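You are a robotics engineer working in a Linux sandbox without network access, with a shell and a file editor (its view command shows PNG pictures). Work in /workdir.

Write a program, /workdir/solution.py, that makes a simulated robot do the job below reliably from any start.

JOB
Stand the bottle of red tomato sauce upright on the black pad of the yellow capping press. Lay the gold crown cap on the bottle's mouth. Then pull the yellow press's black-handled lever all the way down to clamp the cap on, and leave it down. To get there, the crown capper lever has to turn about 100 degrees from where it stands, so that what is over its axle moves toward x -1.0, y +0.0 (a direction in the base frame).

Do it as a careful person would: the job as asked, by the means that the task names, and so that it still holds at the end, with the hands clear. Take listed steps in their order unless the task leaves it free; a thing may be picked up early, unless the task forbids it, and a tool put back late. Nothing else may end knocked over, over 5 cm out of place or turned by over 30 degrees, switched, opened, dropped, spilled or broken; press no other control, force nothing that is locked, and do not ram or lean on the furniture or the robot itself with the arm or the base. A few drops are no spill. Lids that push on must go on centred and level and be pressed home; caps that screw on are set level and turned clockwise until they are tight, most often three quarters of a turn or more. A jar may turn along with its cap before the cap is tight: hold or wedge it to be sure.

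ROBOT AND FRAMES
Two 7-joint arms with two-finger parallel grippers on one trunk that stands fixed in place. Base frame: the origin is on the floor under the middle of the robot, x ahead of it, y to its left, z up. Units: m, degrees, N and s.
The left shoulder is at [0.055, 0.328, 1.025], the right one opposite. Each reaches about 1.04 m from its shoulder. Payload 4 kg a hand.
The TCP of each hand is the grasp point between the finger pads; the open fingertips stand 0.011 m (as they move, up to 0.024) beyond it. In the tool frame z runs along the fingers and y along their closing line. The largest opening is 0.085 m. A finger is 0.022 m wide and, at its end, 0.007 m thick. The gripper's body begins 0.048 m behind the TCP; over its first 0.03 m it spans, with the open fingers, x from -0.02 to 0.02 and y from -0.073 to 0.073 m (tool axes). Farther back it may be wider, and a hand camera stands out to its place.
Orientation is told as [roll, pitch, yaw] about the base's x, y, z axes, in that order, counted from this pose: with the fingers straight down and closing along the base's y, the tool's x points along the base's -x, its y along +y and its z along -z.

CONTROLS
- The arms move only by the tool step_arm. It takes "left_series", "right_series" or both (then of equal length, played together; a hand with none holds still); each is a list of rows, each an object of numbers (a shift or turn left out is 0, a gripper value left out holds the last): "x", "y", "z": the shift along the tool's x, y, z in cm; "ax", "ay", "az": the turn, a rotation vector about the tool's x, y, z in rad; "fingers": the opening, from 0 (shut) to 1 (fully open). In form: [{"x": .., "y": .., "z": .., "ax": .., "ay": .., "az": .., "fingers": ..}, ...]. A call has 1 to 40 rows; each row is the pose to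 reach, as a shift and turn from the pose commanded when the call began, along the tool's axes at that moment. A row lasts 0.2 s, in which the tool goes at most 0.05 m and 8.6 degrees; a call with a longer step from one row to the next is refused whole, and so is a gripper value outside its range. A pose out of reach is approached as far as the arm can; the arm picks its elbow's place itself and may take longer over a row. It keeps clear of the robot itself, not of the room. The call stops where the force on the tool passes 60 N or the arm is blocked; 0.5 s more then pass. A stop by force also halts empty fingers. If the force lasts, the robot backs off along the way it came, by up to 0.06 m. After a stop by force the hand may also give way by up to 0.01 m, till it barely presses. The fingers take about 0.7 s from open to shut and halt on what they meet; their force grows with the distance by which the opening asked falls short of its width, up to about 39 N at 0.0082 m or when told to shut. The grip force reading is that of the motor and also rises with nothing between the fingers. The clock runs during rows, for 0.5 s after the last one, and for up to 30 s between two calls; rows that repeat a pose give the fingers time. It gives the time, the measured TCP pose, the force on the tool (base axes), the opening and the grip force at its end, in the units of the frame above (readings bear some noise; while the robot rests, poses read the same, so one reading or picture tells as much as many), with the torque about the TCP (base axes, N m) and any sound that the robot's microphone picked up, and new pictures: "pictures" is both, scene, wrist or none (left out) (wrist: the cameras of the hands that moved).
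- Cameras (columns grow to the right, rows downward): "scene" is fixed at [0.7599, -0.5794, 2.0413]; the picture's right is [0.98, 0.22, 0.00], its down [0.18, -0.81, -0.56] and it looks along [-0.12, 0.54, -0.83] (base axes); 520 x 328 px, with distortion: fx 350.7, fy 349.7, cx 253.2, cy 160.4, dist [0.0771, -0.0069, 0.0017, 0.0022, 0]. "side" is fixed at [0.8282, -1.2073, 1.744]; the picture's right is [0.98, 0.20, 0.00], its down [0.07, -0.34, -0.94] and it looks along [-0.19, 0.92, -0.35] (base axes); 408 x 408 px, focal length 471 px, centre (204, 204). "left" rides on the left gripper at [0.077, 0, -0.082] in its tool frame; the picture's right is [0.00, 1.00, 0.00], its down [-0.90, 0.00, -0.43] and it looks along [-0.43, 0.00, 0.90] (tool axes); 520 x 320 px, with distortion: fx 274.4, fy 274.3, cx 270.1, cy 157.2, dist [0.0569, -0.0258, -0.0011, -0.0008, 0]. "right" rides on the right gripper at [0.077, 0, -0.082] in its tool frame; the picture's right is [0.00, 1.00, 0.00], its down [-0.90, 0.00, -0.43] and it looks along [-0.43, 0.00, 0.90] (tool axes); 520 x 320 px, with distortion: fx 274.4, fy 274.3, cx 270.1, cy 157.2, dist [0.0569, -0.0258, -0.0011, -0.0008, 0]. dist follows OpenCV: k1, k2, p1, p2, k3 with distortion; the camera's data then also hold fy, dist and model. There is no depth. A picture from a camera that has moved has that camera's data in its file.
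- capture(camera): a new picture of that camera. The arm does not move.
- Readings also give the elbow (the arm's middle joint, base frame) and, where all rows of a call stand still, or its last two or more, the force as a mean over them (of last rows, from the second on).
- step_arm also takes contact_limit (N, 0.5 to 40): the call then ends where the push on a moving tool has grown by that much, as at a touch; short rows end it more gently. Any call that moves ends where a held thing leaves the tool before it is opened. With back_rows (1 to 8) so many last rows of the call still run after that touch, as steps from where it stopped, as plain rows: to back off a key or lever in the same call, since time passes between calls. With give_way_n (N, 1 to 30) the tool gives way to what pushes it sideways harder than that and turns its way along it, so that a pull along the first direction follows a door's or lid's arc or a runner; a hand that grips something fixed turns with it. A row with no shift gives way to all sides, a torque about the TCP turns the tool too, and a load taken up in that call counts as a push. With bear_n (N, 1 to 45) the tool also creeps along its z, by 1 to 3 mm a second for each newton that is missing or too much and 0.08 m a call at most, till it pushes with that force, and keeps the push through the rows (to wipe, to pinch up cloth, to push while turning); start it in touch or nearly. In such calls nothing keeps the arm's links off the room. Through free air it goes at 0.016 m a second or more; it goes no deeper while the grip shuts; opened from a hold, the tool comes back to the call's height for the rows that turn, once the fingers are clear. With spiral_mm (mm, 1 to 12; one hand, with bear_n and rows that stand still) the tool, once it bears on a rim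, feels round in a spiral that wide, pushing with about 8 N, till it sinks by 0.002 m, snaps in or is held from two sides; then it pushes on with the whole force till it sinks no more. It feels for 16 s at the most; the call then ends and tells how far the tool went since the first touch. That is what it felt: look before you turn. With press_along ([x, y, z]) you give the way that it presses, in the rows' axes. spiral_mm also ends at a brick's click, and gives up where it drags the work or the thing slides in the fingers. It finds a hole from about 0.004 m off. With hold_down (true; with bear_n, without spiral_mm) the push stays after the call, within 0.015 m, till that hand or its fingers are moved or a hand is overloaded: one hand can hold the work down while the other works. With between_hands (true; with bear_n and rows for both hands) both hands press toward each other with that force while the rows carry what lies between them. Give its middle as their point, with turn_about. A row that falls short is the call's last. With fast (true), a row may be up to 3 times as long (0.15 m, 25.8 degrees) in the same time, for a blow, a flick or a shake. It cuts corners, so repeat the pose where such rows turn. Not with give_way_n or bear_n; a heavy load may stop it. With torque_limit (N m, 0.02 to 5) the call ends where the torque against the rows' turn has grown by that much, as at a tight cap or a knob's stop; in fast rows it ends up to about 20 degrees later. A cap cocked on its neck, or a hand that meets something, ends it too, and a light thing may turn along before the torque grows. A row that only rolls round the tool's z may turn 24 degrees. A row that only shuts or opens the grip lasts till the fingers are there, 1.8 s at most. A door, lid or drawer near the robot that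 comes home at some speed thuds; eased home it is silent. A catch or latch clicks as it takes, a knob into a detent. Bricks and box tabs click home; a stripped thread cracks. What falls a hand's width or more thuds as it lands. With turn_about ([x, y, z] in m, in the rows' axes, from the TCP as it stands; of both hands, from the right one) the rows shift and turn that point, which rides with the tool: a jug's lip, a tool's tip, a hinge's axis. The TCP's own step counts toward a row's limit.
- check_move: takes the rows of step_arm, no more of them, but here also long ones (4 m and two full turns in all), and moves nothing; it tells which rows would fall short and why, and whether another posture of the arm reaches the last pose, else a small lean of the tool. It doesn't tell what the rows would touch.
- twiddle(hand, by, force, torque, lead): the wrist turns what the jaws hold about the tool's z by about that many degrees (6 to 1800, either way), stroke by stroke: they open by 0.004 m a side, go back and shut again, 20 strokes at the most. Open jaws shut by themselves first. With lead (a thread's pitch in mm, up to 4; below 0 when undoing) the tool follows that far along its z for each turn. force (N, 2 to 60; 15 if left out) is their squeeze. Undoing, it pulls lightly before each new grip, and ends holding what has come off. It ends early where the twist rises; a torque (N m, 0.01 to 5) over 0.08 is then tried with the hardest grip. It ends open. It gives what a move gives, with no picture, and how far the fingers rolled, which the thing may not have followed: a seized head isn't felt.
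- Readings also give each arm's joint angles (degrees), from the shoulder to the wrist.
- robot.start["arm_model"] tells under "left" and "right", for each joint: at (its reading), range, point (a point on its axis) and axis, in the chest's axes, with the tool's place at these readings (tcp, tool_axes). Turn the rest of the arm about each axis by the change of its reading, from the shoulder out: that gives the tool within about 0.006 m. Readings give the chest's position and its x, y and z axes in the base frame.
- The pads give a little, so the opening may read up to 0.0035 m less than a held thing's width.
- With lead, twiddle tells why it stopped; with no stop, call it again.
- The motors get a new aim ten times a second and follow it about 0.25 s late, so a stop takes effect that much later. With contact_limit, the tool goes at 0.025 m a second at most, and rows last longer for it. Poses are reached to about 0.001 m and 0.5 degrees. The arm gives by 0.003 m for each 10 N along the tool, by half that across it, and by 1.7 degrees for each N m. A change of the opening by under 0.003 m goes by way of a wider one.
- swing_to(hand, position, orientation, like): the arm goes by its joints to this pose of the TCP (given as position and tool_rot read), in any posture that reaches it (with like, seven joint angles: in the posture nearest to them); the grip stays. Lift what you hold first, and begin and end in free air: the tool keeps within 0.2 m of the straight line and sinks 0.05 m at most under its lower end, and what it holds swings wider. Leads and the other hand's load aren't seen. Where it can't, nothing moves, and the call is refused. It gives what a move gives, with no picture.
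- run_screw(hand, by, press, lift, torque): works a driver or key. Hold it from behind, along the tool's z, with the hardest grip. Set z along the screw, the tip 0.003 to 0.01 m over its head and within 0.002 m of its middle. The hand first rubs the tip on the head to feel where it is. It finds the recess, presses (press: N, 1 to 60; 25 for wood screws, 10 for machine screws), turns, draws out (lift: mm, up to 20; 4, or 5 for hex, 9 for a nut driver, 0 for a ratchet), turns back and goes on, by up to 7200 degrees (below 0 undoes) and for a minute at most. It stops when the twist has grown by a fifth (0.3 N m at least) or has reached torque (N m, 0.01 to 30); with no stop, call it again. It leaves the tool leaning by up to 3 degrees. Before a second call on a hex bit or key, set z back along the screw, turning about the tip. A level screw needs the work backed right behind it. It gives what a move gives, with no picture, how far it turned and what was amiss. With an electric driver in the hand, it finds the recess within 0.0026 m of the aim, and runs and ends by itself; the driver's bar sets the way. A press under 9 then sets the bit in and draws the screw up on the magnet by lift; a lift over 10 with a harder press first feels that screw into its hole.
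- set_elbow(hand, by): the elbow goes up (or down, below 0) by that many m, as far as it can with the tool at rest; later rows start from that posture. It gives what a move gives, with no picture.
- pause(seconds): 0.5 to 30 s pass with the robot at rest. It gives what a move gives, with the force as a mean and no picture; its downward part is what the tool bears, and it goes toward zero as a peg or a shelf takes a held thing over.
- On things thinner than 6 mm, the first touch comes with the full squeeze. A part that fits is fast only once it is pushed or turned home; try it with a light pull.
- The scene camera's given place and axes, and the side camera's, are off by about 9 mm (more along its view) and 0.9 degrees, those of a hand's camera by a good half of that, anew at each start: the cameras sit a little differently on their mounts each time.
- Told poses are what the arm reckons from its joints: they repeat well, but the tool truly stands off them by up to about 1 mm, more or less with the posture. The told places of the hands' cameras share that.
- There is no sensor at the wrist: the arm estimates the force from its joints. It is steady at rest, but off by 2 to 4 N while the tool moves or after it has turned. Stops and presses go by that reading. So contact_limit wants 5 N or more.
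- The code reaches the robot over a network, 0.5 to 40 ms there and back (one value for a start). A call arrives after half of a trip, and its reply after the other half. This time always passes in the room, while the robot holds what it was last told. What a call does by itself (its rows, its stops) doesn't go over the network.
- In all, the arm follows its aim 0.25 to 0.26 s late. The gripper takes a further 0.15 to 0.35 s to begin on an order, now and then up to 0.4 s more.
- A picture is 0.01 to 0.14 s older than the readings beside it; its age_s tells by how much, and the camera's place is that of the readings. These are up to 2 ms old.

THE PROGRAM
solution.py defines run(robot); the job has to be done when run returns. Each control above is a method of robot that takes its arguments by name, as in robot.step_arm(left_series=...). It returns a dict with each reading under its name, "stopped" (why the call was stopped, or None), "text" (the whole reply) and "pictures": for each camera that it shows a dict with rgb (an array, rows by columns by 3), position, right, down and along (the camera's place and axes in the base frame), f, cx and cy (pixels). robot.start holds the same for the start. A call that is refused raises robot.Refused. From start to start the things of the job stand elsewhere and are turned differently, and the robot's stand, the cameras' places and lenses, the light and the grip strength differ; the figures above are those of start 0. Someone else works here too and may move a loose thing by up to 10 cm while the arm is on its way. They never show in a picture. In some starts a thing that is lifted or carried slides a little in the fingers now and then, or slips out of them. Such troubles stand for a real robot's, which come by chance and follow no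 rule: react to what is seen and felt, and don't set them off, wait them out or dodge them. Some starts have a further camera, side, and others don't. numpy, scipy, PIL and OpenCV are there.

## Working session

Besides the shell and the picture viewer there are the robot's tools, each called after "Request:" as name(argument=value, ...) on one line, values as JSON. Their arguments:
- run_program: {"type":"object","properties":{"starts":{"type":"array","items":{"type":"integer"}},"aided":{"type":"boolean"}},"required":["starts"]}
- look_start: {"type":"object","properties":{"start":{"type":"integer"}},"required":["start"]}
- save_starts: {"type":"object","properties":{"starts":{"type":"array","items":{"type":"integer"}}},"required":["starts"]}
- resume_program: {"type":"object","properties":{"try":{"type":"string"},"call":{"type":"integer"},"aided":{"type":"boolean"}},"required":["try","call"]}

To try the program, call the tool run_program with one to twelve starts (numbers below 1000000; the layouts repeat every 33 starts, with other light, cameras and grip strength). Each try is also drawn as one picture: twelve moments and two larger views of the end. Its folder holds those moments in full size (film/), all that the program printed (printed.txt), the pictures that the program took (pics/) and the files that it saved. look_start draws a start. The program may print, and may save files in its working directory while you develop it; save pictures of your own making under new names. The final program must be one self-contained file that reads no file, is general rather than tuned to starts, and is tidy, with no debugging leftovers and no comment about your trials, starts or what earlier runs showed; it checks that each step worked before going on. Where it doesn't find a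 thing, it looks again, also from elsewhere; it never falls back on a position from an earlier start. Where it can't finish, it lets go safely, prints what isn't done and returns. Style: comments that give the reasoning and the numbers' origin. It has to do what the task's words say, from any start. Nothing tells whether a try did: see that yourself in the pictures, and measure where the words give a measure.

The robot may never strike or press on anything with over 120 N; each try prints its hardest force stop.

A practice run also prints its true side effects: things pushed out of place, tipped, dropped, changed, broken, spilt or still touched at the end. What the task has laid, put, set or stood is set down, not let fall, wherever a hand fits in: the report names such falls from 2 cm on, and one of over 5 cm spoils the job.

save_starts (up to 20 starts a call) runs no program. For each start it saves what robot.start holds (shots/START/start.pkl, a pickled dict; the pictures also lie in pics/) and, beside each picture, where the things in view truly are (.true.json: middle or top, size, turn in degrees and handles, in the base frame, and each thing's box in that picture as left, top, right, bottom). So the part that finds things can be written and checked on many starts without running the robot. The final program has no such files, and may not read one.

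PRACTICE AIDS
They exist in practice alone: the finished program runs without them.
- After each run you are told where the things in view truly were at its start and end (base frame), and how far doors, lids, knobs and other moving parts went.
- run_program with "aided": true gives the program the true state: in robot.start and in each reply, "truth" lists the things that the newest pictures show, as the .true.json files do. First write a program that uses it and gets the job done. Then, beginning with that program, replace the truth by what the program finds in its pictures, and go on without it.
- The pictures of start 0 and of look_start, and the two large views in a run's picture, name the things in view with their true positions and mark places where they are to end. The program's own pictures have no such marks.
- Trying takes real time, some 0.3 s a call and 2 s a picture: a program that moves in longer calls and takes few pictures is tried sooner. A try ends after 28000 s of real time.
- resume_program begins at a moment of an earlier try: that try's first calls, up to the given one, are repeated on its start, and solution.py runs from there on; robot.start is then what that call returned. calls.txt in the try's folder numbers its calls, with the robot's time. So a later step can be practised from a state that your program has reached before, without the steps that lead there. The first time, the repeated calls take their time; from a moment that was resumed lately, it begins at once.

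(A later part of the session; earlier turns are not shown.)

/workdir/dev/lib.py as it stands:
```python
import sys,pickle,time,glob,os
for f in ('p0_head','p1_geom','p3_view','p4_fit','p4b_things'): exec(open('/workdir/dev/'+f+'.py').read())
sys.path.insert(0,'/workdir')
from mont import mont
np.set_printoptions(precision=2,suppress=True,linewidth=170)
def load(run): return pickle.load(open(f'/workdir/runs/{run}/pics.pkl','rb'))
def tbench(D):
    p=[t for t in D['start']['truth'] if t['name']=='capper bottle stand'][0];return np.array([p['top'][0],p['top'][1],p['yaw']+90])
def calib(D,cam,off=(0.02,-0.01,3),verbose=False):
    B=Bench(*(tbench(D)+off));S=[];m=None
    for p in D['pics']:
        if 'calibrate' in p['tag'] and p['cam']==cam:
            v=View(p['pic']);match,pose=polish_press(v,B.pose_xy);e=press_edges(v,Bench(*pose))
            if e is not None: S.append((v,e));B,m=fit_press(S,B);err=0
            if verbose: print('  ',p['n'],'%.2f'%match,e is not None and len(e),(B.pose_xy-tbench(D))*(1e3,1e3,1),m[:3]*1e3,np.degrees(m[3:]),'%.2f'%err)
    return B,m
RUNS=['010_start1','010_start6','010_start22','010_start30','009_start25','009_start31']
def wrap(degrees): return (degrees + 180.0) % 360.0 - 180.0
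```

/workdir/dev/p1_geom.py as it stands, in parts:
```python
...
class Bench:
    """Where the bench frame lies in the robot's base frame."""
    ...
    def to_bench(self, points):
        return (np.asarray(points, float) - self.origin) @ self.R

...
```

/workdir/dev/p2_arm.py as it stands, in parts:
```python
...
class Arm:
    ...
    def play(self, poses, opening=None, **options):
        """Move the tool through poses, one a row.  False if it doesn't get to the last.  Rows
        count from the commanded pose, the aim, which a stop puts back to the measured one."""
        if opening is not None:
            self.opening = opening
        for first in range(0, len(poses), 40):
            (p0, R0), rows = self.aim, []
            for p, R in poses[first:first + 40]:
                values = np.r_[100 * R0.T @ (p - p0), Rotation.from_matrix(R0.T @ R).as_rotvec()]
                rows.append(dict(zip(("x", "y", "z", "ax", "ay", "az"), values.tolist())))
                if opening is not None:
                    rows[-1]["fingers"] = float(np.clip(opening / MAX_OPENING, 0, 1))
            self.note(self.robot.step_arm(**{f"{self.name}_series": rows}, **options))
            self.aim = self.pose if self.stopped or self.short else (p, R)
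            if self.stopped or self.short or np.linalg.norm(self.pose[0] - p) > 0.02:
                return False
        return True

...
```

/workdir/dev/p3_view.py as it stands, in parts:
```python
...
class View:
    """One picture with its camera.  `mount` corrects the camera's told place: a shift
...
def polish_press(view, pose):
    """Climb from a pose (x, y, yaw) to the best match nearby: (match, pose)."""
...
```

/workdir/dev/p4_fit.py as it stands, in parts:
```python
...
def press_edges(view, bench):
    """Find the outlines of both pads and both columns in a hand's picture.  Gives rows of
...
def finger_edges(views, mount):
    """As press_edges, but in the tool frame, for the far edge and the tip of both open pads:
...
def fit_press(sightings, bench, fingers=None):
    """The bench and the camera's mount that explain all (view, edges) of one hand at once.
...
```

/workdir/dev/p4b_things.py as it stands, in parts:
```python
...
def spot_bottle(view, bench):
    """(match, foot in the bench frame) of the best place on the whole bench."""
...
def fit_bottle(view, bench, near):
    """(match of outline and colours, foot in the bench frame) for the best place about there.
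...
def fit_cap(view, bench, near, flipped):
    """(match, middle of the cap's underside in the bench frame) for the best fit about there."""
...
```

Request:
run_program(starts=[220,201,228,204,214,209,200,222,227,216])

```text
start 220: the program ran to its end; ended at 253 s after 155 calls; force stops 0; side effects: none; picture: runs/033_start220/film.png
truly, at the start (base frame, m): sauce bottle middle [0.632, -0.193, 0.97], turned 99.0 degrees; capper bottle stand top [0.736, 0.16, 0.87], turned -90.0 degrees; crown cap middle [0.934, 0.392, 0.863], turned 179.0 degrees; first sauce bottle mouth top [0.632, -0.193, 1.08], turned 99.0 degrees; crown capper lever middle [0.79, 0.116, 1.407], turned to 0.0 degrees (shut 0.0, open 105.0); brass weight middle [0.686, -0.3, 0.891], turned -90.0 degrees; brass weight middle [0.686, -0.37, 0.883], turned -90.0 degrees; brass weight middle [0.686, -0.425, 0.878], turned -90.0 degrees; crown capper ram middle [0.736, 0.16, 1.243], slid to 0.0 (shut 0.0, open 0.088); brass weight middle [0.686, -0.47, 0.874], turned -90.0 degrees; brass weight middle [0.686, -0.51, 0.871], turned -90.0 degrees
truly, at the end (base frame, m): sauce bottle middle [0.736, 0.161, 0.98], turned 129.0 degrees; crown cap middle [-29.15, 38.05, -99.997], turned 144.0 degrees; first sauce bottle mouth top [0.736, 0.161, 1.09], turned 129.0 degrees; crown capper lever middle [0.599, 0.116, 1.247], turned to 103.2 degrees (shut 0.0, open 105.0); brass weight middle [0.686, -0.3, 0.891], turned -90.0 degrees; brass weight middle [0.686, -0.37, 0.883], turned -90.0 degrees; crown capper ram middle [0.736, 0.16, 1.156], slid to 0.0865 (shut 0.0, open 0.088); brass weight middle [0.686, -0.425, 0.878], turned -90.0 degrees; brass weight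 middle [0.686, -0.47, 0.874], turned -90.0 degrees; brass weight middle [0.686, -0.51, 0.871], turned -90.0 degrees
truly, parts that move: crown capper lever turns from 0 (shut) to 105 (open) degrees: 0 at the start, 0 to 103.3 on the way, 103.2 at the end; crown capper ram slides from 0 (shut) to 88 (open) mm: 0 at the start, 0 to 86.5 on the way, 86.5 at the end; bottle corker ram slides from 0 (shut) to 100 (open) mm: 0 at the start, 0 to 0 on the way, 0 at the end; bottle corker lever turns from 0 (shut) to 105 (open) degrees: 0 at the start, 0 to 0 on the way, 0 at the end; bottling bench cap drawer slides from 0 (shut) to 234 (open) mm: 0 at the start, 0 to 0 on the way, 0 at the end; bottling bench label drawer slides from 0 (shut) to 234 (open) mm: 0 at the start, 0 to 0 on the way, 0 at the end; left balance pan slides from 0 (shut) to 20 (open) mm: 0 at the start, 0 to 0 on the way, 0 at the end; balance beam turns from 0 (shut) to 8 (open) degrees: 0 at the start, 0 to 0 on the way, 0 at the end

start 201: the program ran to its end; ended at 344 s after 199 calls; force stops 0; side effects: none; picture: runs/033_start201/film.png
truly, at the start (base frame, m): sauce bottle middle [0.898, -0.204, 0.97], turned -88.0 degrees; capper bottle stand top [0.736, -0.04, 0.87], turned -90.0 degrees; crown cap middle [0.887, 0.147, 0.863], turned 157.0 degrees; first sauce bottle mouth top [0.898, -0.204, 1.08], turned -88.0 degrees; crown capper lever middle [0.79, -0.084, 1.407], turned to 0.0 degrees (shut 0.0, open 105.0); brass weight middle [0.686, -0.5, 0.891], turned -90.0 degrees
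truly, at the end (base frame, m): sauce bottle middle [0.737, -0.04, 0.98], turned -88.0 degrees; capper bottle stand top [0.736, -0.04, 0.87], turned -90.0 degrees; crown cap middle [-29.15, 37.85, -99.997], turned 153.0 degrees; first sauce bottle mouth top [0.737, -0.04, 1.09], turned -88.0 degrees; crown capper lever middle [0.599, -0.084, 1.247], turned to 103.2 degrees (shut 0.0, open 105.0); brass weight middle [0.686, -0.5, 0.891], turned -90.0 degrees
truly, parts that move: crown capper lever turns from 0 (shut) to 105 (open) degrees: 0 at the start, 0 to 103.3 on the way, 103.2 at the end; crown capper ram slides from 0 (shut) to 88 (open) mm: 0 at the start, 0 to 86.5 on the way, 86.5 at the end; bottle corker ram slides from 0 (shut) to 100 (open) mm: 0 at the start, 0 to 0 on the way, 0 at the end; bottling bench cap drawer slides from 0 (shut) to 234 (open) mm: 0 at the start, 0 to 0 on the way, 0 at the end; bottle corker lever turns from 0 (shut) to 105 (open) degrees: 0 at the start, 0 to 0 on the way, 0 at the end; bottling bench cork drawer slides from 0 (shut) to 234 (open) mm: 0 at the start, 0 to 0 on the way, 0 at the end

start 228: the program ran to its end; ended at 371 s after 224 calls; force stops 0; side effects: none; picture: runs/033_start228/film.png
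truly, at the start (base frame, m): sauce bottle middle [0.89, -0.354, 0.97], turned -45.0 degrees; capper bottle stand top [0.846, -0.054, 0.87], turned -135.0 degrees; crown cap middle [0.943, 0.013, 0.863], turned -171.0 degrees; first sauce bottle mouth top [0.89, -0.354, 1.08], turned -45.0 degrees; crown capper lever middle [0.852, -0.123, 1.407], turned to 0.0 degrees (shut 0.0, open 105.0); brass weight middle [0.436, -0.393, 0.883], turned -135.0 degrees; brass weight middle [0.485, -0.344, 0.891], turned -135.0 degrees; brass weight middle [0.397, -0.432, 0.878], turned -135.0 degrees; brass weight middle [0.365, -0.464, 0.874], turned -135.0 degrees; brass weight middle [0.337, -0.492, 0.871], turned -135.0 degrees; brass weight middle [0.273, -0.485, 0.868], turned -135.0 degrees; left balance pan middle [0.616, -0.566, 0.966], slid to 0.0 (shut 0.0, open 0.02); soap block middle [0.223, -0.591, 0.879], turned -55.0 degrees; bottling bench label drawer middle [0.404, -0.46, 0.752], slid to 0.0 (shut 0.0, open 0.234); balance beam middle [0.528, -0.655, 0.934], turned to 0.0 degrees (shut 0.0, open 8.0); right balance pan middle [0.439, -0.743, 0.966], slid to 0.0 (shut 0.0, open 0.02)
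truly, at the end (base frame, m): sauce bottle middle [0.844, -0.053, 0.98], turned -45.0 degrees; capper bottle stand top [0.846, -0.054, 0.87], turned -135.0 degrees; crown cap middle [6.505, 47.871, -99.997], turned 175.0 degrees; first sauce bottle mouth top [0.844, -0.053, 1.09], turned -45.0 degrees; crown capper lever middle [0.718, 0.012, 1.247], turned to 103.2 degrees (shut 0.0, open 105.0); brass weight middle [0.436, -0.393, 0.883], turned -135.0 degrees; brass weight middle [0.485, -0.344, 0.891], turned -135.0 degrees; brass weight middle [0.397, -0.432, 0.878], turned -135.0 degrees; brass weight middle [0.365, -0.464, 0.874], turned -135.0 degrees; brass weight middle [0.337, -0.492, 0.871], turned -135.0 degrees; brass weight middle [0.273, -0.485, 0.868], turned -135.0 degrees; left balance pan middle [0.616, -0.566, 0.966], slid to 0.0 (shut 0.0, open 0.02); soap block middle [0.223, -0.591, 0.879], turned -55.0 degrees; bottling bench label drawer middle [0.404, -0.46, 0.752], slid to 0.0 (shut 0.0, open 0.234); balance beam middle [0.528, -0.655, 0.934], turned to 0.0 degrees (shut 0.0, open 8.0); right balance pan middle [0.439, -0.743, 0.966], slid to 0.0 (shut 0.0, open 0.02)
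truly, parts that move: crown capper lever turns from 0 (shut) to 105 (open) degrees: 0 at the start, 0 to 103.3 on the way, 103.2 at the end; left balance pan slides from 0 (shut) to 20 (open) mm: 0 at the start, 0 to 0 on the way, 0 at the end; bottling bench label drawer slides from 0 (shut) to 234 (open) mm: 0 at the start, 0 to 0 on the way, 0 at the end; balance beam turns from 0 (shut) to 8 (open) degrees: 0 at the start, 0 to 0 on the way, 0 at the end; right balance pan slides from 0 (shut) to 20 (open) mm: 0 at the start, 0 to 0 on the way, 0 at the end; crown capper ram slides from 0 (shut) to 88 (open) mm: 0 at the start, 0 to 86.5 on the way, 86.5 at the end; bottle corker ram slides from 0 (shut) to 100 (open) mm: 0 at the start, 0 to 0 on the way, 0 at the end; bottling bench cap drawer slides from 0 (shut) to 234 (open) mm: 0 at the start, 0 to 0 on the way, 0 at the end

start 204: the program ran to its end; ended at 390 s after 240 calls; force stops 0; side effects: none; picture: runs/033_start204/film.png
truly, at the start (base frame, m): sauce bottle middle [0.296, -0.565, 0.97], turned -39.0 degrees; capper bottle stand top [0.56, -0.686, 0.87], turned 180.0 degrees; crown cap middle [0.498, -0.556, 0.863], turned 174.0 degrees; first sauce bottle mouth top [0.296, -0.565, 1.08], turned -39.0 degrees; crown capper lever middle [0.516, -0.74, 1.407], turned to 0.0 degrees (shut 0.0, open 105.0); brass weight middle [0.1, -0.636, 0.891], turned 180.0 degrees; brass weight middle [0.03, -0.636, 0.883], turned -180.0 degrees; left balance pan middle [0.035, -0.886, 0.966], slid to 0.0 (shut 0.0, open 0.02); brass weight middle [-0.025, -0.636, 0.878], turned 180.0 degrees; brass weight middle [-0.07, -0.636, 0.874], turned 180.0 degrees; balance beam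 middle [-0.09, -0.887, 0.934], turned to 0.0 degrees (shut 0.0, open 8.0); crown capper ram middle [0.56, -0.686, 1.243], slid to 0.0 (shut 0.0, open 0.088); bottling bench label drawer middle [-0.04, -0.661, 0.752], slid to 0.0 (shut 0.0, open 0.234); bottling bench cap drawer middle [0.4, -0.661, 0.752], slid to 0.0 (shut 0.0, open 0.234)
truly, at the end (base frame, m): sauce bottle middle [0.564, -0.684, 0.98], turned -9.0 degrees; capper bottle stand top [0.56, -0.686, 0.87], turned 180.0 degrees; crown cap middle [0.564, -0.687, 1.093], turned 166.0 degrees; first sauce bottle mouth top [0.564, -0.684, 1.09], turned -9.0 degrees; crown capper lever middle [0.516, -0.74, 1.407], turned to 0.0 degrees (shut 0.0, open 105.0); brass weight middle [0.1, -0.636, 0.891], turned 180.0 degrees; brass weight middle [0.03, -0.636, 0.883], turned -180.0 degrees; left balance pan middle [0.035, -0.886, 0.966], slid to 0.0 (shut 0.0, open 0.02); brass weight middle [-0.025, -0.636, 0.878], turned 180.0 degrees; brass weight middle [-0.07, -0.636, 0.874], turned 180.0 degrees; balance beam middle [-0.09, -0.887, 0.934], turned to 0.0 degrees (shut 0.0, open 8.0); crown capper ram middle [0.56, -0.686, 1.243], slid to 0.0 (shut 0.0, open 0.088); bottling bench label drawer middle [-0.04, -0.661, 0.752], slid to 0.0 (shut 0.0, open 0.234); bottling bench cap drawer middle [0.4, -0.661, 0.752], slid to 0.0 (shut 0.0, open 0.234)
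truly, parts that move: crown capper lever turns from 0 (shut) to 105 (open) degrees: 0 at the start, 0 to 0 on the way, 0 at the end; left balance pan slides from 0 (shut) to 20 (open) mm: 0 at the start, 0 to 0 on the way, 0 at the end; balance beam turns from 0 (shut) to 8 (open) degrees: 0 at the start, 0 to 0 on the way, 0 at the end; crown capper ram slides from 0 (shut) to 88 (open) mm: 0 at the start, 0 to 0 on the way, 0 at the end; bottling bench label drawer slides from 0 (shut) to 234 (open) mm: 0 at the start, 0 to 0 on the way, 0 at the end; bottling bench cap drawer slides from 0 (shut) to 234 (open) mm: 0 at the start, 0 to 0 on the way, 0 at the end; bottle corker ram slides from 0 (shut) to 100 (open) mm: 0 at the start, 0 to 0 on the way, 0 at the end; bottle corker lever turns from 0 (shut) to 105 (open) degrees: 0 at the start, 0 to 0 on the way, 0 at the end
Not done: lay the cap on its mouth; pull the lever down (the cap is not to be found on the bench).

start 214: the program ran to its end; ended at 223 s after 145 calls; force stops 0; side effects: none; picture: runs/033_start214/film.png
truly, at the start (base frame, m): sauce bottle middle [0.429, -0.718, 0.97], turned 3.0 degrees; capper bottle stand top [0.61, -0.636, 0.87], turned 180.0 degrees; crown cap middle [0.553, -0.511, 0.863], turned 92.0 degrees; first sauce bottle mouth top [0.429, -0.718, 1.08], turned 3.0 degrees; crown capper lever middle [0.566, -0.69, 1.407], turned to 0.0 degrees (shut 0.0, open 105.0); brass weight middle [0.15, -0.586, 0.891], turned 180.0 degrees; left balance pan middle [0.085, -0.836, 0.966], slid to 0.0 (shut 0.0, open 0.02); brass weight middle [0.08, -0.586, 0.883], turned -180.0 degrees; brass weight middle [0.025, -0.586, 0.878], turned 180.0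 degrees; brass weight middle [-0.02, -0.586, 0.874], turned 180.0 degrees; balance beam middle [-0.04, -0.837, 0.934], turned to 0.0 degrees (shut 0.0, open 8.0); right balance pan middle [-0.165, -0.836, 0.966], slid to 0.0 (shut 0.0, open 0.02); bottling bench label drawer middle [0.01, -0.611, 0.752], slid to 0.0 (shut 0.0, open 0.234)
truly, at the end (base frame, m): sauce bottle middle [0.611, -0.635, 0.98], turned 2.0 degrees; capper bottle stand top [0.61, -0.636, 0.87], turned 180.0 degrees; crown cap middle [38.5, 29.25, -99.997], turned 100.0 degrees; first sauce bottle mouth top [0.611, -0.635, 1.09], turned 2.0 degrees; crown capper lever middle [0.566, -0.499, 1.247], turned to 103.2 degrees (shut 0.0, open 105.0); brass weight middle [0.15, -0.586, 0.891], turned 180.0 degrees; left balance pan middle [0.085, -0.836, 0.966], slid to 0.0 (shut 0.0, open 0.02); brass weight middle [0.08, -0.586, 0.883], turned -180.0 degrees; brass weight middle [0.025, -0.586, 0.878], turned 180.0 degrees; brass weight middle [-0.02, -0.586, 0.874], turned 180.0 degrees; balance beam middle [-0.04, -0.837, 0.934], turned to 0.0 degrees (shut 0.0, open 8.0); right balance pan middle [-0.165, -0.836, 0.966], slid to 0.0 (shut 0.0, open 0.02); bottling bench label drawer middle [0.01, -0.611, 0.752], slid to 0.0 (shut 0.0, open 0.234); crown capper ram middle [0.61, -0.636, 1.156], slid to 0.0865 (shut 0.0, open 0.088)
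truly, parts that move: crown capper lever turns from 0 (shut) to 105 (open) degrees: 0 at the start, 0 to 103.3 on the way, 103.2 at the end; left balance pan slides from 0 (shut) to 20 (open) mm: 0 at the start, 0 to 0 on the way, 0 at the end; balance beam turns from 0 (shut) to 8 (open) degrees: 0 at the start, 0 to 0 on the way, 0 at the end; right balance pan slides from 0 (shut) to 20 (open) mm: 0 at the start, 0 to 0 on the way, 0 at the end; bottling bench label drawer slides from 0 (shut) to 234 (open) mm: 0 at the start, 0 to 0 on the way, 0 at the end; crown capper ram slides from 0 (shut) to 88 (open) mm: 0 at the start, 0 to 86.6 on the way, 86.5 at the end; bottle corker ram slides from 0 (shut) to 100 (open) mm: 0 at the start, 0 to 0 on the way, 0 at the end; bottling bench cap drawer slides from 0 (shut) to 234 (open) mm: 0 at the start, 0 to 0 on the way, 0 at the end

start 209: the program ran to its end; ended at 271 s after 163 calls; force stops 0; side effects: none; picture: runs/033_start209/film.png
truly, at the start (base frame, m): sauce bottle middle [0.782, 0.176, 0.97], turned 31.0 degrees; capper bottle stand top [0.686, 0.56, 0.87], turned -90.0 degrees; crown cap middle [0.546, 0.621, 0.863], turned 16.0 degrees; first sauce bottle mouth top [0.782, 0.176, 1.08], turned 31.0 degrees; crown capper lever middle [0.74, 0.516, 1.407], turned to 0.0 degrees (shut 0.0, open 105.0); soap block middle [0.626, -0.26, 0.879], turned -10.0 degrees; crown capper ram middle [0.686, 0.56, 1.243], slid to 0.0 (shut 0.0, open 0.088); brass weight middle [0.636, 0.1, 0.891], turned -90.0 degrees
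truly, at the end (base frame, m): sauce bottle middle [0.687, 0.559, 0.98], turned 45.0 degrees; capper bottle stand top [0.686, 0.56, 0.87], turned -90.0 degrees; crown cap middle [-29.2, 38.45, -99.997], turned -8.0 degrees; first sauce bottle mouth top [0.687, 0.559, 1.09], turned 45.0 degrees; crown capper lever middle [0.549, 0.516, 1.247], turned to 103.2 degrees (shut 0.0, open 105.0); soap block middle [0.626, -0.26, 0.879], turned -10.0 degrees; crown capper ram middle [0.686, 0.56, 1.156], slid to 0.0865 (shut 0.0, open 0.088); brass weight middle [0.636, 0.1, 0.891], turned -90.0 degrees
truly, parts that move: crown capper lever turns from 0 (shut) to 105 (open) degrees: 0 at the start, 0 to 103.3 on the way, 103.2 at the end; crown capper ram slides from 0 (shut) to 88 (open) mm: 0 at the start, 0 to 86.5 on the way, 86.5 at the end; bottle corker ram slides from 0 (shut) to 100 (open) mm: 0 at the start, 0 to 0 on the way, 0 at the end; bottling bench cap drawer slides from 0 (shut) to 234 (open) mm: 0 at the start, 0 to 0 on the way, 0 at the end; bottle corker lever turns from 0 (shut) to 105 (open) degrees: 0 at the start, 0 to 0 on the way, 0 at the end; bottling bench cork drawer slides from 0 (shut) to 234 (open) mm: 0 at the start, 0 to 0 on the way, 0 at the end; left balance pan slides from 0 (shut) to 20 (open) mm: 0 at the start, 0 to 0 on the way, 0 at the end; bottling bench label drawer slides from 0 (shut) to 234 (open) mm: 0 at the start, 0 to 0 on the way, 0 at the end

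start 200: the program ran to its end; ended at 239 s after 152 calls; force stops 0; side effects: none; picture: runs/033_start200/film.png
truly, at the start (base frame, m): sauce bottle middle [0.686, 0.206, 0.97], turned -82.0 degrees; capper bottle stand top [0.586, 0.56, 0.87], turned -90.0 degrees; crown cap middle [0.445, 0.683, 0.863], turned 130.0 degrees; first sauce bottle mouth top [0.686, 0.206, 1.08], turned -82.0 degrees; crown capper lever middle [0.64, 0.516, 1.407], turned to 0.0 degrees (shut 0.0, open 105.0); soap block middle [0.526, -0.26, 0.879], turned -10.0 degrees; crown capper ram middle [0.586, 0.56, 1.243], slid to 0.0 (shut 0.0, open 0.088); wine tap middle [0.579, -0.6, 1.118], turned to 0.0 degrees (shut 0.0, open 90.0); brass weight middle [0.486, -0.15, 0.868], turned -90.0 degrees; brass weight middle [0.536, 0.1, 0.891], turned -90.0 degrees; brass weight middle [0.536, -0.11, 0.871], turned -90.0 degrees; brass weight middle [0.536, -0.07, 0.874], turned -90.0 degrees; bottling bench cap drawer middle [0.561, 0.4, 0.752], slid to 0.0 (shut 0.0, open 0.234); brass weight middle [0.536, 0.03, 0.883], turned -90.0 degrees; brass weight middle [0.536, -0.025, 0.878], turned -90.0 degrees
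truly, at the end (base frame, m): sauce bottle middle [0.587, 0.56, 0.98], turned -68.0 degrees; crown cap middle [-29.3, 38.45, -99.997], turned 125.0 degrees; first sauce bottle mouth top [0.587, 0.56, 1.09], turned -68.0 degrees; crown capper lever middle [0.449, 0.516, 1.247], turned to 103.2 degrees (shut 0.0, open 105.0); soap block middle [0.526, -0.26, 0.879], turned -10.0 degrees; crown capper ram middle [0.586, 0.56, 1.156], slid to 0.0865 (shut 0.0, open 0.088); wine tap middle [0.579, -0.6, 1.118], turned to 0.0 degrees (shut 0.0, open 90.0); brass weight middle [0.486, -0.15, 0.868], turned -90.0 degrees; brass weight middle [0.536, 0.1, 0.891], turned -90.0 degrees; brass weight middle [0.536, -0.11, 0.871], turned -90.0 degrees; brass weight middle [0.536, -0.07, 0.874], turned -90.0 degrees; bottling bench cap drawer middle [0.561, 0.4, 0.752], slid to 0.0 (shut 0.0, open 0.234); brass weight middle [0.536, 0.03, 0.883], turned -90.0 degrees; brass weight middle [0.536, -0.025, 0.878], turned -90.0 degrees
truly, parts that move: crown capper lever turns from 0 (shut) to 105 (open) degrees: 0 at the start, 0 to 103.3 on the way, 103.2 at the end; crown capper ram slides from 0 (shut) to 88 (open) mm: 0 at the start, 0 to 86.5 on the way, 86.5 at the end; wine tap turns from 0 (shut) to 90 (open) degrees: 0 at the start, 0 to 0 on the way, 0 at the end; bottling bench cap drawer slides from 0 (shut) to 234 (open) mm: 0 at the start, 0 to 0 on the way, 0 at the end; bottle corker ram slides from 0 (shut) to 100 (open) mm: 0 at the start, 0 to 0 on the way, 0 at the end; bottle corker lever turns from 0 (shut) to 105 (open) degrees: 0 at the start, 0 to 0 on the way, 0 at the end; bottling bench cork drawer slides from 0 (shut) to 234 (open) mm: 0 at the start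, 0 to 0 on the way, 0 at the end; left balance pan slides from 0 (shut) to 20 (open) mm: 0 at the start, 0 to 0 on the way, 0 at the end

start 222: the program ran to its end; ended at 351 s after 231 calls; force stops 0; side effects: none; picture: runs/033_start222/film.png
truly, at the start (base frame, m): sauce bottle middle [0.583, -0.346, 0.97], turned 75.0 degrees; capper bottle stand top [0.736, -0.04, 0.87], turned -90.0 degrees; crown cap middle [0.631, 0.249, 0.863], turned -170.0 degrees; first sauce bottle mouth top [0.583, -0.346, 1.08], turned 75.0 degrees; crown capper lever middle [0.79, -0.084, 1.407], turned to 0.0 degrees (shut 0.0, open 105.0); brass weight middle [0.686, -0.5, 0.891], turned -90.0 degrees
truly, at the end (base frame, m): sauce bottle middle [0.737, -0.039, 0.98], turned 75.0 degrees; capper bottle stand top [0.736, -0.04, 0.87], turned -90.0 degrees; crown cap middle [0.597, 0.31, 0.863], turned -170.0 degrees; first sauce bottle mouth top [0.737, -0.039, 1.09], turned 75.0 degrees; crown capper lever middle [0.79, -0.084, 1.407], turned to 0.0 degrees (shut 0.0, open 105.0); brass weight middle [0.686, -0.5, 0.891], turned -90.0 degrees
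truly, parts that move: crown capper lever turns from 0 (shut) to 105 (open) degrees: 0 at the start, 0 to 0 on the way, 0 at the end; crown capper ram slides from 0 (shut) to 88 (open) mm: 0 at the start, 0 to 0 on the way, 0 at the end; bottle corker ram slides from 0 (shut) to 100 (open) mm: 0 at the start, 0 to 0 on the way, 0 at the end; bottling bench cap drawer slides from 0 (shut) to 234 (open) mm: 0 at the start, 0 to 0 on the way, 0 at the end; bottle corker lever turns from 0 (shut) to 105 (open) degrees: 0 at the start, 0 to 0 on the way, 0 at the end; bottling bench cork drawer slides from 0 (shut) to 234 (open) mm: 0 at the start, 0 to 0 on the way, 0 at the end; left balance pan slides from 0 (shut) to 20 (open) mm: 0 at the start, 0 to 0 on the way, 0 at the end; right balance pan slides from 0 (shut) to 20 (open) mm: 0 at the start, 0 to 0 on the way, 0 at the end
Not done: lay the cap on its mouth; pull the lever down (the bottle doesn't stay on the pad).

start 227: the program ran to its end; ended at 257 s after 160 calls; force stops 0; side effects: none; picture: runs/033_start227/film.png
truly, at the start (base frame, m): sauce bottle middle [0.671, -0.197, 0.97], turned -15.0 degrees; capper bottle stand top [0.786, 0.11, 0.87], turned -90.0 degrees; crown cap middle [0.859, 0.216, 0.863], turned -48.0 degrees; first sauce bottle mouth top [0.671, -0.197, 1.08], turned -15.0 degrees; crown capper lever middle [0.84, 0.066, 1.407], turned to 0.0 degrees (shut 0.0, open 105.0); brass weight middle [0.736, -0.35, 0.891], turned -90.0 degrees; brass weight middle [0.736, -0.42, 0.883], turned -90.0 degrees
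truly, at the end (base frame, m): sauce bottle middle [0.785, 0.11, 0.98], turned 15.0 degrees; capper bottle stand top [0.786, 0.11, 0.87], turned -90.0 degrees; crown cap middle [-29.1, 38.0, -99.997], turned -51.0 degrees; first sauce bottle mouth top [0.785, 0.11, 1.09], turned 15.0 degrees; crown capper lever middle [0.649, 0.066, 1.247], turned to 103.2 degrees (shut 0.0, open 105.0); brass weight middle [0.736, -0.35, 0.891], turned -90.0 degrees; brass weight middle [0.736, -0.42, 0.883], turned -90.0 degrees
truly, parts that move: crown capper lever turns from 0 (shut) to 105 (open) degrees: 0 at the start, 0 to 103.3 on the way, 103.2 at the end; bottle corker ram slides from 0 (shut) to 100 (open) mm: 0 at the start, 0 to 0 on the way, 0 at the end; crown capper ram slides from 0 (shut) to 88 (open) mm: 0 at the start, 0 to 86.5 on the way, 86.5 at the end; bottling bench cap drawer slides from 0 (shut) to 234 (open) mm: 0 at the start, 0 to 0 on the way, 0 at the end; bottling bench cork drawer slides from 0 (shut) to 234 (open) mm: 0 at the start, 0 to 0 on the way, 0 at the end; bottle corker lever turns from 0 (shut) to 105 (open) degrees: 0 at the start, 0 to 0 on the way, 0 at the end; bottling bench label drawer slides from 0 (shut) to 234 (open) mm: 0 at the start, 0 to 0 on the way, 0 at the end; left balance pan slides from 0 (shut) to 20 (open) mm: 0 at the start, 0 to 0 on the way, 0 at the end

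start 216: the program ran to its end; ended at 227 s after 137 calls; force stops 0; side effects: none; picture: runs/033_start216/film.png
truly, at the start (base frame, m): sauce bottle middle [0.65, -0.222, 0.97], turned 127.0 degrees; capper bottle stand top [0.736, -0.04, 0.87], turned -90.0 degrees; crown cap middle [0.701, 0.133, 0.863], turned 15.0 degrees; first sauce bottle mouth top [0.65, -0.222, 1.08], turned 127.0 degrees; crown capper lever middle [0.79, -0.084, 1.407], turned to 0.0 degrees (shut 0.0, open 105.0); brass weight middle [0.686, -0.5, 0.891], turned -90.0 degrees
truly, at the end (base frame, m): sauce bottle middle [0.737, -0.04, 0.98], turned 171.0 degrees; capper bottle stand top [0.736, -0.04, 0.87], turned -90.0 degrees; crown cap middle [-29.15, 37.85, -99.997], turned -40.0 degrees; first sauce bottle mouth top [0.737, -0.04, 1.09], turned 171.0 degrees; crown capper lever middle [0.599, -0.084, 1.247], turned to 103.2 degrees (shut 0.0, open 105.0); brass weight middle [0.686, -0.5, 0.891], turned -90.0 degrees
truly, parts that move: crown capper lever turns from 0 (shut) to 105 (open) degrees: 0 at the start, 0 to 103.3 on the way, 103.2 at the end; crown capper ram slides from 0 (shut) to 88 (open) mm: 0 at the start, 0 to 86.5 on the way, 86.5 at the end; bottle corker ram slides from 0 (shut) to 100 (open) mm: 0 at the start, 0 to 0 on the way, 0 at the end; bottling bench cap drawer slides from 0 (shut) to 234 (open) mm: 0 at the start, 0 to 0 on the way, 0 at the end; bottle corker lever turns from 0 (shut) to 105 (open) degrees: 0 at the start, 0 to 0 on the way, 0 at the end; bottling bench cork drawer slides from 0 (shut) to 234 (open) mm: 0 at the start, 0 to 0 on the way, 0 at the end
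```

```bash
cd /workdir/runs; for r in 033_start204 033_start222; do ls $r/pics | grep png | tr '\n' ' ' | sed 's/.png//g'; echo; done; cat /workdir/mont.py
```

```text
000_left 000_right 000_scene 000_side 003_right 007_right 012_right 018_right 019_scene 020_side 032_right 041_right 051_right 059_right 064_right 069_right 077_right 079_right 116_right 117_scene 118_side 121_right 126_right 128_right 136_right 143_right 145_scene 146_side 149_right 155_right 163_right 170_right 178_right 187_right 196_right 207_right 212_right 219_scene 220_side 224_right 227_right 233_right 236_right 241_right 248_right 258_right 269_right 274_right 
000_left 000_right 000_scene 000_side 005_right 009_right 015_right 020_right 021_scene 022_side 027_right 033_right 037_right 040_right 049_right 062_right 065_right 108_right 109_scene 110_side 116_right 120_right 123_right 131_right 139_scene 140_side 144_right 151_right 154_right 169_right 174_right 176_right 184_right 192_scene 193_side 197_right 202_right 204_right 219_right 225_right 227_right 232_scene 233_side 236_right 240_right 242_right 250_right 
import sys,cv2,numpy as np
def mont(files,out,cols,scale=1.0,labels=None):
    ims=[]
    for i,f in enumerate(files):
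        im=cv2.imread(f) if isinstance(f,str) else f
        if im is None: continue
        im=cv2.resize(im,None,fx=scale,fy=scale,interpolation=cv2.INTER_CUBIC if scale>1 else cv2.INTER_AREA)
        lab=labels[i] if labels else (f[-34:] if isinstance(f,str) else '')
        cv2.putText(im,str(lab),(3,14),0,0.45,(0,255,255),1)
        ims.append(im)
    H=max(i.shape[0] for i in ims);W=max(i.shape[1] for i in ims)
    rows=(len(ims)+cols-1)//cols
    o=np.zeros((rows*H,cols*W,3),np.uint8)
    for k,i in enumerate(ims):
        o[k//cols*H:k//cols*H+i.shape[0],k%cols*W:k%cols*W+i.shape[1]]=i
    cv2.imwrite(out,o)
if __name__=='__main__':
    mont(sys.argv[4:],sys.argv[1],int(sys.argv[2]),float(sys.argv[3]))
```

```bash
cd /workdir/runs; a=033_start204/pics; b=033_start222/pics; python3 /workdir/mont.py /workdir/v/a.png 3 1 $a/077_right.png $a/079_right.png $a/116_right.png $a/136_right.png $a/143_right.png $a/149_right.png $b/108_right.png $b/131_right.png $b/154_right.png $b/184_right.png $b/227_right.png $b/250_right.png
```

```text
(no output)
```

View /workdir/v/a.png

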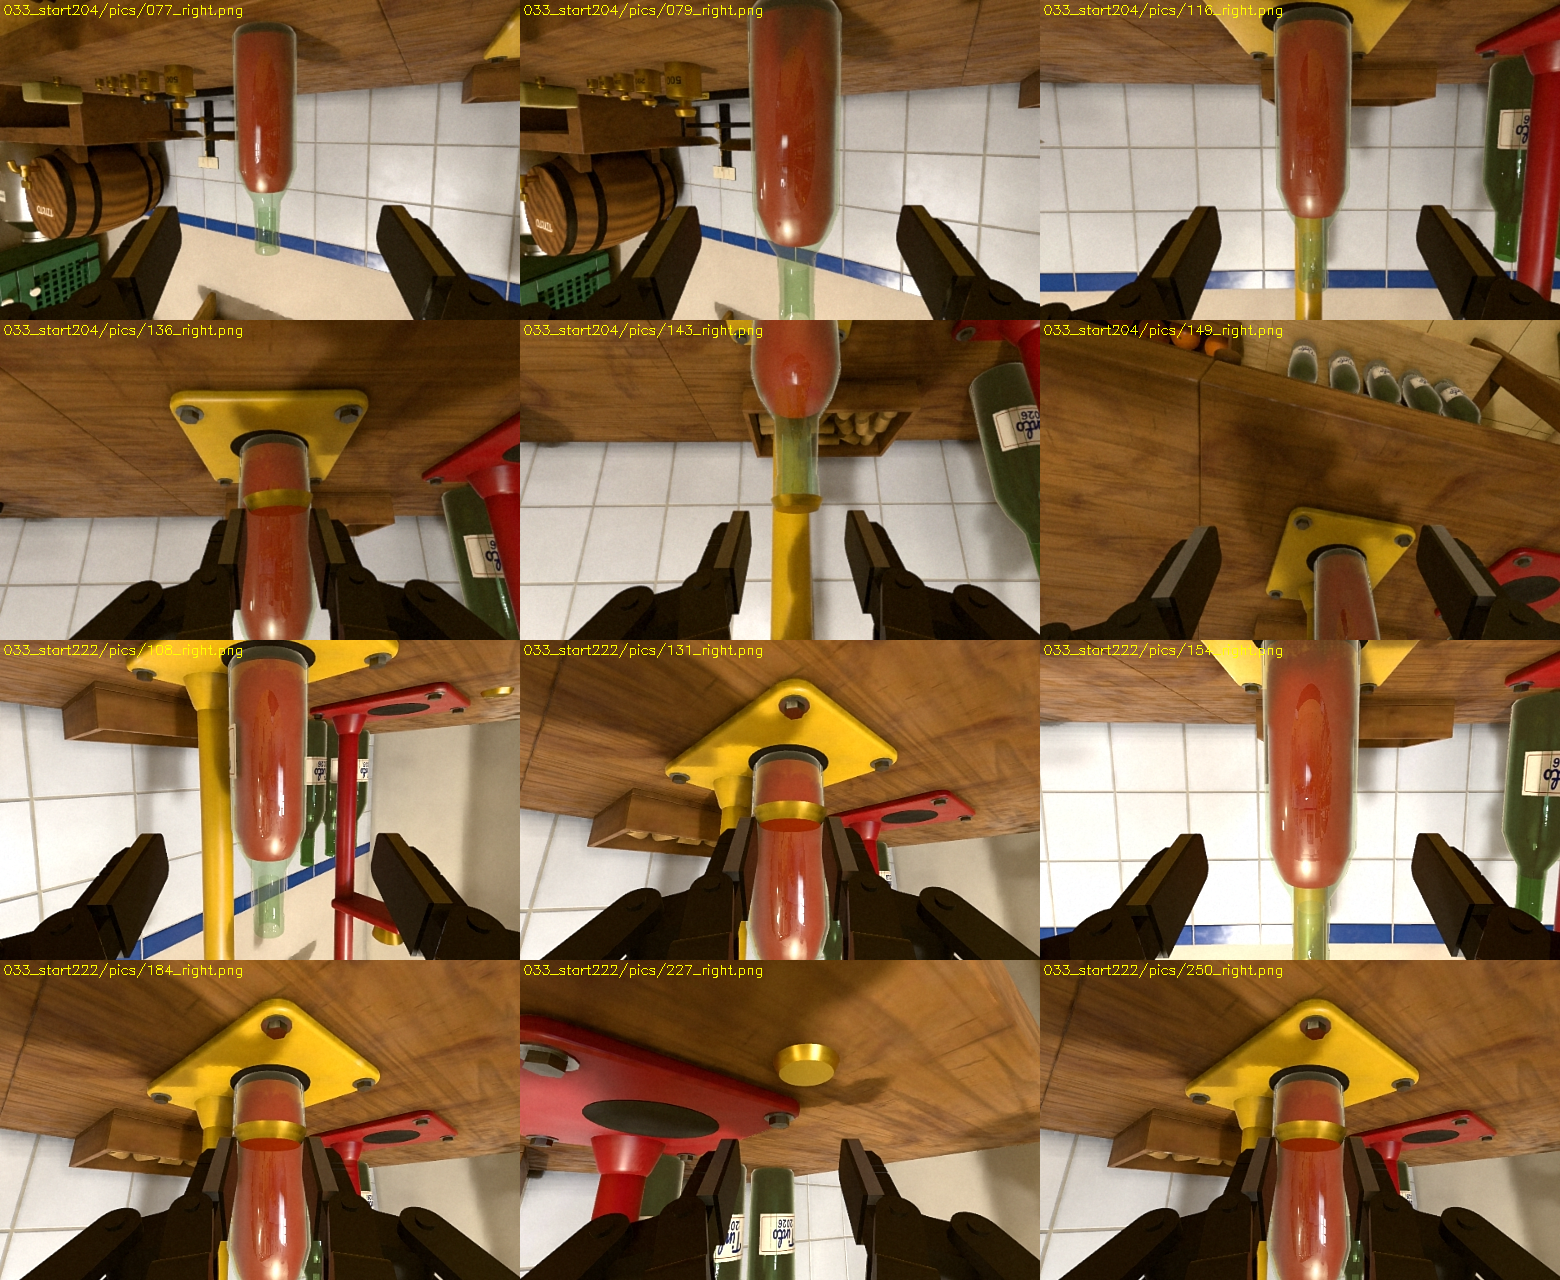

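```bash
cd /workdir/dev; cat > raw.py <<'E'
from lib import *
import json
def rawpic(run,name):
    d=json.load(open(f'/workdir/runs/{run}/pics/{name}.json'));d['rgb']=cv2.imread(f'/workdir/runs/{run}/pics/{name}.png')[...,::-1].copy();return d
def rawcal(run,names,pose):
    B=Bench(*pose);S=[]
    for n in names:
        v=View(rawpic(run,n));m,p=polish_press(v,B.pose_xy);e=press_edges(v,Bench(*p))
        if e is not None: S.append((v,e))
    f=finger_edges([v for v,_ in S],fit_press(S,B)[1]);B2,m=fit_press(S,B,f)
    print('cal',len(S),f is not None,(B2.pose_xy-pose)*(1e3,1e3,1),m[:3]*1e3,np.degrees(m[3:]));return B2,m
E
cat > c37.py <<'E'
from raw import *
R=lambda s:['%03d_right'%int(x) for x in s.split()]
run='033_start204';B,m=rawcal(run,R('3 7 12 18 41 51 59 64 69'),np.array([0.56,-0.686,270.]))
for n in R('116 136'):
    v=View(rawpic(run,n),m);s=spot_bottle(v,B);print(n,s,[(round(a,2),b*1e3) for a,b in(fit_bottle(v,B,p) for p in(np.array([0,0,0.01]),s[1]))])
v=View(rawpic(run,'143_right'),m)
for near in((0,0),(0,0.002),(-0.002,0.002),(0.001,0.004)): print([(round(a,2),b*1e3) for a,b in(fit_cap(v,B,np.array(near+(0.23,)),f) for f in(0,1))])
print('true bottle',B.to_bench([0.564,-0.684,0.87])*1e3,'cap',B.to_bench([0.564,-0.687,1.09])*1e3)
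run='033_start222';B,m=rawcal(run,R('5 9 15 20 33 37 40 49'),np.array([0.736,-0.04,0.]))
for n in R('108 131 151 154 169 184 202 204 219 250'):
    v=View(rawpic(run,n),m);s=spot_bottle(v,B);print(n,s,[(round(a,2),b*1e3) for a,b in(fit_bottle(v,B,p) for p in(np.array([0.001,0.001,0.01]),s[1]))])
E
python3 c37.py; sed -n '78,125p' ../runs/033_start204/calls.txt | tr '\n' ';' | sed 's/ s / /g;s/step_arm/S/g'
```

```text
cal 8 True [-0.73  0.23 -0.66] [-3.63  1.32 -0.74] [-0.53  0.27  0.82]
116_right (np.float32(0.989696), array([-0.  , -0.  ,  0.01])) [(np.float64(0.82), array([ 1.49, -0.16, 10.  ])), (np.float64(0.82), array([ 1.48, -0.16, 10.  ]))]
136_right (np.float32(0.84259003), array([ 0.01, -0.  ,  0.01])) [(np.float64(0.63), array([-2.75,  0.25, 10.  ])), (np.float64(0.63), array([-2.77,  0.25, 10.  ]))]
[(np.float32(0.74), array([  5.2 ,   1.02, 226.92])), (np.float32(-0.25), array([ -7.  ,   4.64, 229.1 ]))]
[(np.float32(0.74), array([  5.24,   1.03, 226.9 ])), (np.float32(-0.23), array([ -6.77,   4.65, 229.08]))]
[(np.float32(0.74), array([  5.19,   1.02, 226.91])), (np.float32(-0.25), array([ -6.97,   4.64, 229.1 ]))]
[(np.float32(0.74), array([  5.23,   1.02, 226.91])), (np.float32(-0.24), array([ -6.22,   4.57, 228.95]))]
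true bottle [-1.82  4.71 10.  ] cap [  1.18   4.74 230.  ]
cal 8 True [-1.34 -0.25 -0.06] [-0.48  6.52  3.79] [-0.68  0.33  0.09]
108_right (np.float32(0.9703354), array([-0.01,  0.  ,  0.01])) [(np.float64(0.69), array([ 1.34,  1.04, 10.  ])), (np.float64(0.69), array([ 1.32,  1.05, 10.  ]))]
131_right (np.float32(0.86105996), array([-0.01, -0.  ,  0.01])) [(np.float64(0.57), array([-0.66, -1.23, 10.  ])), (np.float64(0.39), array([-17.43, -20.87,  10.  ]))]
151_right (np.float32(0.97246706), array([-0.01, -0.  ,  0.01])) [(np.float64(0.83), array([ 2.33,  0.32, 10.  ])), (np.float64(0.83), array([ 2.36,  0.3 , 10.  ]))]
154_right (np.float32(0.97584337), array([ 0.03, -0.  ,  0.01])) [(np.float64(0.83), array([ 0.98,  0.28, 10.  ])), (np.float64(0.83), array([ 0.98,  0.28, 10.  ]))]
169_right (np.float32(0.9560691), array([-0.  , -0.  ,  0.01])) [(np.float64(0.81), array([ 2.78, -0.19, 10.  ])), (np.float64(0.81), array([ 2.78, -0.19, 10.  ]))]
184_right (np.float32(0.82559747), array([-0.  , -0.  ,  0.01])) [(np.float64(0.61), array([ 0.13, -1.83, 10.  ])), (np.float64(0.62), array([ 0.23, -1.75, 10.  ]))]
202_right (np.float32(0.98174745), array([-0.01, -0.  ,  0.01])) [(np.float64(0.81), array([ 2.88, -0.01, 10.  ])), (np.float64(0.81), array([ 2.92, -0.03, 10.  ]))]
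204_right (np.float32(0.9772449), array([ 0.03, -0.  ,  0.01])) [(np.float64(0.83), array([ 1.72, -0.32, 10.  ])), (np.float64(0.83), array([ 1.73, -0.32, 10.  ]))]
219_right (np.float32(0.9920775), array([-0.02, -0.  ,  0.01])) [(np.float64(0.83), array([ 2.83,  0.4 , 10.  ])), (np.float64(0.83), array([ 2.83,  0.4 , 10.  ]))]
250_right (np.float32(0.83828783), array([-0.  , -0.  ,  0.01])) [(np.float64(0.51), array([10.96, 15.87, 10.  ])), (np.float64(0.51), array([ 9.84, 15.05, 10.  ]))]
78 124.4 pause;79 125.3 S;80 126.3 pause;81 127.4 S;82 128.4 pause;83 129.5 S;84 130.5 pause;85 131.6 S;86 132.7 pause;87 133.8 S;88 134.8 pause;89 135.8 S;90 136.9 pause;91 139.5 S;92 140.6 S;93 141.9 S;94 143.8 S;95 143.8 capture;96 144.0 capture;97 144.0 capture;98 147.7 swing_to;99 148.4 S;100 148.4 capture;101 151.6 S;102 153.2 swing_to;103 153.9 S;104 153.9 capture;105 156.1 S;106 156.1 capture;107 157.2 S;108 159.0 S;109 159.9 S;110 160.8 S;111 161.7 S;112 163.0 S;113 163.0 capture;114 165.3 S;115 167.2 S;116 168.5 S;117 169.8 S;118 171.7 S;119 171.7 capture;120 173.1 S;121 173.5 capture;122 173.5 capture;123 177.0 swing_to;124 178.8 S;125 178.8 capture;
```

```bash
cd /workdir; cat > solution.py <<'E'
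import numpy as np
def run(robot):
    s=robot.start
    print(s['time_s'],s['right_position'],s['right_tool_rot'],s['right_joint angles'],s['right_grip_width'],s['right_contact_force'])
    for c in ('right','scene'):
        r=robot.capture(camera=c)
        print(c,[(t['name'],t.get('centre'),t.get('tilt')) for t in r.get('truth',[]) if t['name'] in('crown cap','sauce bottle')])
E
```

```text
(no output)
```

Request:
resume_program(try="033_start204", call=112, aided=true)

```text
start 204: the program ran to its end; ended at 163 s after 2 calls; force stops 0; side effects: chapa17 is still touched; picture: runs/034_start204/film.png
truly, at the start (base frame, m): sauce bottle middle [0.296, -0.565, 0.97], turned -39.0 degrees; capper bottle stand top [0.56, -0.686, 0.87], turned 180.0 degrees; crown cap middle [0.498, -0.556, 0.863], turned 174.0 degrees; first sauce bottle mouth top [0.296, -0.565, 1.08], turned -39.0 degrees; crown capper lever middle [0.516, -0.74, 1.407], turned to 0.0 degrees (shut 0.0, open 105.0); brass weight middle [0.1, -0.636, 0.891], turned 180.0 degrees; brass weight middle [0.03, -0.636, 0.883], turned -180.0 degrees; left balance pan middle [0.035, -0.886, 0.966], slid to 0.0 (shut 0.0, open 0.02); brass weight middle [-0.025, -0.636, 0.878], turned 180.0 degrees; brass weight middle [-0.07, -0.636, 0.874], turned 180.0 degrees; balance beam middle [-0.09, -0.887, 0.934], turned to 0.0 degrees (shut 0.0, open 8.0); crown capper ram middle [0.56, -0.686, 1.243], slid to 0.0 (shut 0.0, open 0.088); bottling bench label drawer middle [-0.04, -0.661, 0.752], slid to 0.0 (shut 0.0, open 0.234); bottling bench cap drawer middle [0.4, -0.661, 0.752], slid to 0.0 (shut 0.0, open 0.234)
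truly, at the end (base frame, m): sauce bottle middle [0.564, -0.684, 0.98], turned -9.0 degrees; capper bottle stand top [0.56, -0.686, 0.87], turned 180.0 degrees; crown cap middle [0.564, -0.577, 0.948], turned 167.0 degrees; first sauce bottle mouth top [0.564, -0.684, 1.09], turned -9.0 degrees; crown capper lever middle [0.516, -0.74, 1.407], turned to 0.0 degrees (shut 0.0, open 105.0); bottling bench cap drawer middle [0.4, -0.661, 0.752], slid to 0.0 (shut 0.0, open 0.234); crown capper ram middle [0.56, -0.686, 1.243], slid to 0.0 (shut 0.0, open 0.088); cork middle [0.614, -0.902, 0.88], turned 92.0 degrees; cork middle [0.535, -0.909, 0.88], turned -120.0 degrees; bottling bench cork drawer middle [0.84, -0.661, 0.752], slid to 0.0 (shut 0.0, open 0.234); cork middle [0.529, -0.949, 0.88], turned -82.0 degrees; wooden tray middle [0.62, -0.966, 0.885], turned 180.0 degrees; cork middle [0.57, -0.977, 0.88], turned 7.0 degrees; cork middle [0.659, -0.971, 0.88], turned 26.0 degrees; cork middle [0.528, -0.982, 0.88], turned -80.0 degrees; cork middle [0.619, -0.982, 0.88], turned 86.0 degrees
truly, parts that move: crown capper lever turns from 0 (shut) to 105 (open) degrees: 0 at the start, 0 to 0 on the way, 0 at the end; left balance pan slides from 0 (shut) to 20 (open) mm: 0 at the start, 0 to 0 on the way, 0 at the end; balance beam turns from 0 (shut) to 8 (open) degrees: 0 at the start, 0 to 0 on the way, 0 at the end; crown capper ram slides from 0 (shut) to 88 (open) mm: 0 at the start, 0 to 0 on the way, 0 at the end; bottling bench label drawer slides from 0 (shut) to 234 (open) mm: 0 at the start, 0 to 0 on the way, 0 at the end; bottling bench cap drawer slides from 0 (shut) to 234 (open) mm: 0 at the start, 0 to 0 on the way, 0 at the end; bottle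 corker ram slides from 0 (shut) to 100 (open) mm: 0 at the start, 0 to 0 on the way, 0 at the end; bottle corker lever turns from 0 (shut) to 105 (open) degrees: 0 at the start, 0 to 0 on the way, 0 at the end
163.0 [0.5606, -0.5682, 0.9707] [0.0, -44.9, -90.6] [38.0, 70.3, 97.0, 90.5, 138.2, -60.7, -41.8] 0.0308 [1.0, 0.9, 0.9]
right [('sauce bottle', [0.564, -0.684, 0.98], 0), ('crown cap', [0.564, -0.577, 0.948], 3)]
scene [('sauce bottle', [0.564, -0.684, 0.98], 0), ('crown cap', [0.564, -0.577, 0.948], 3)]
```

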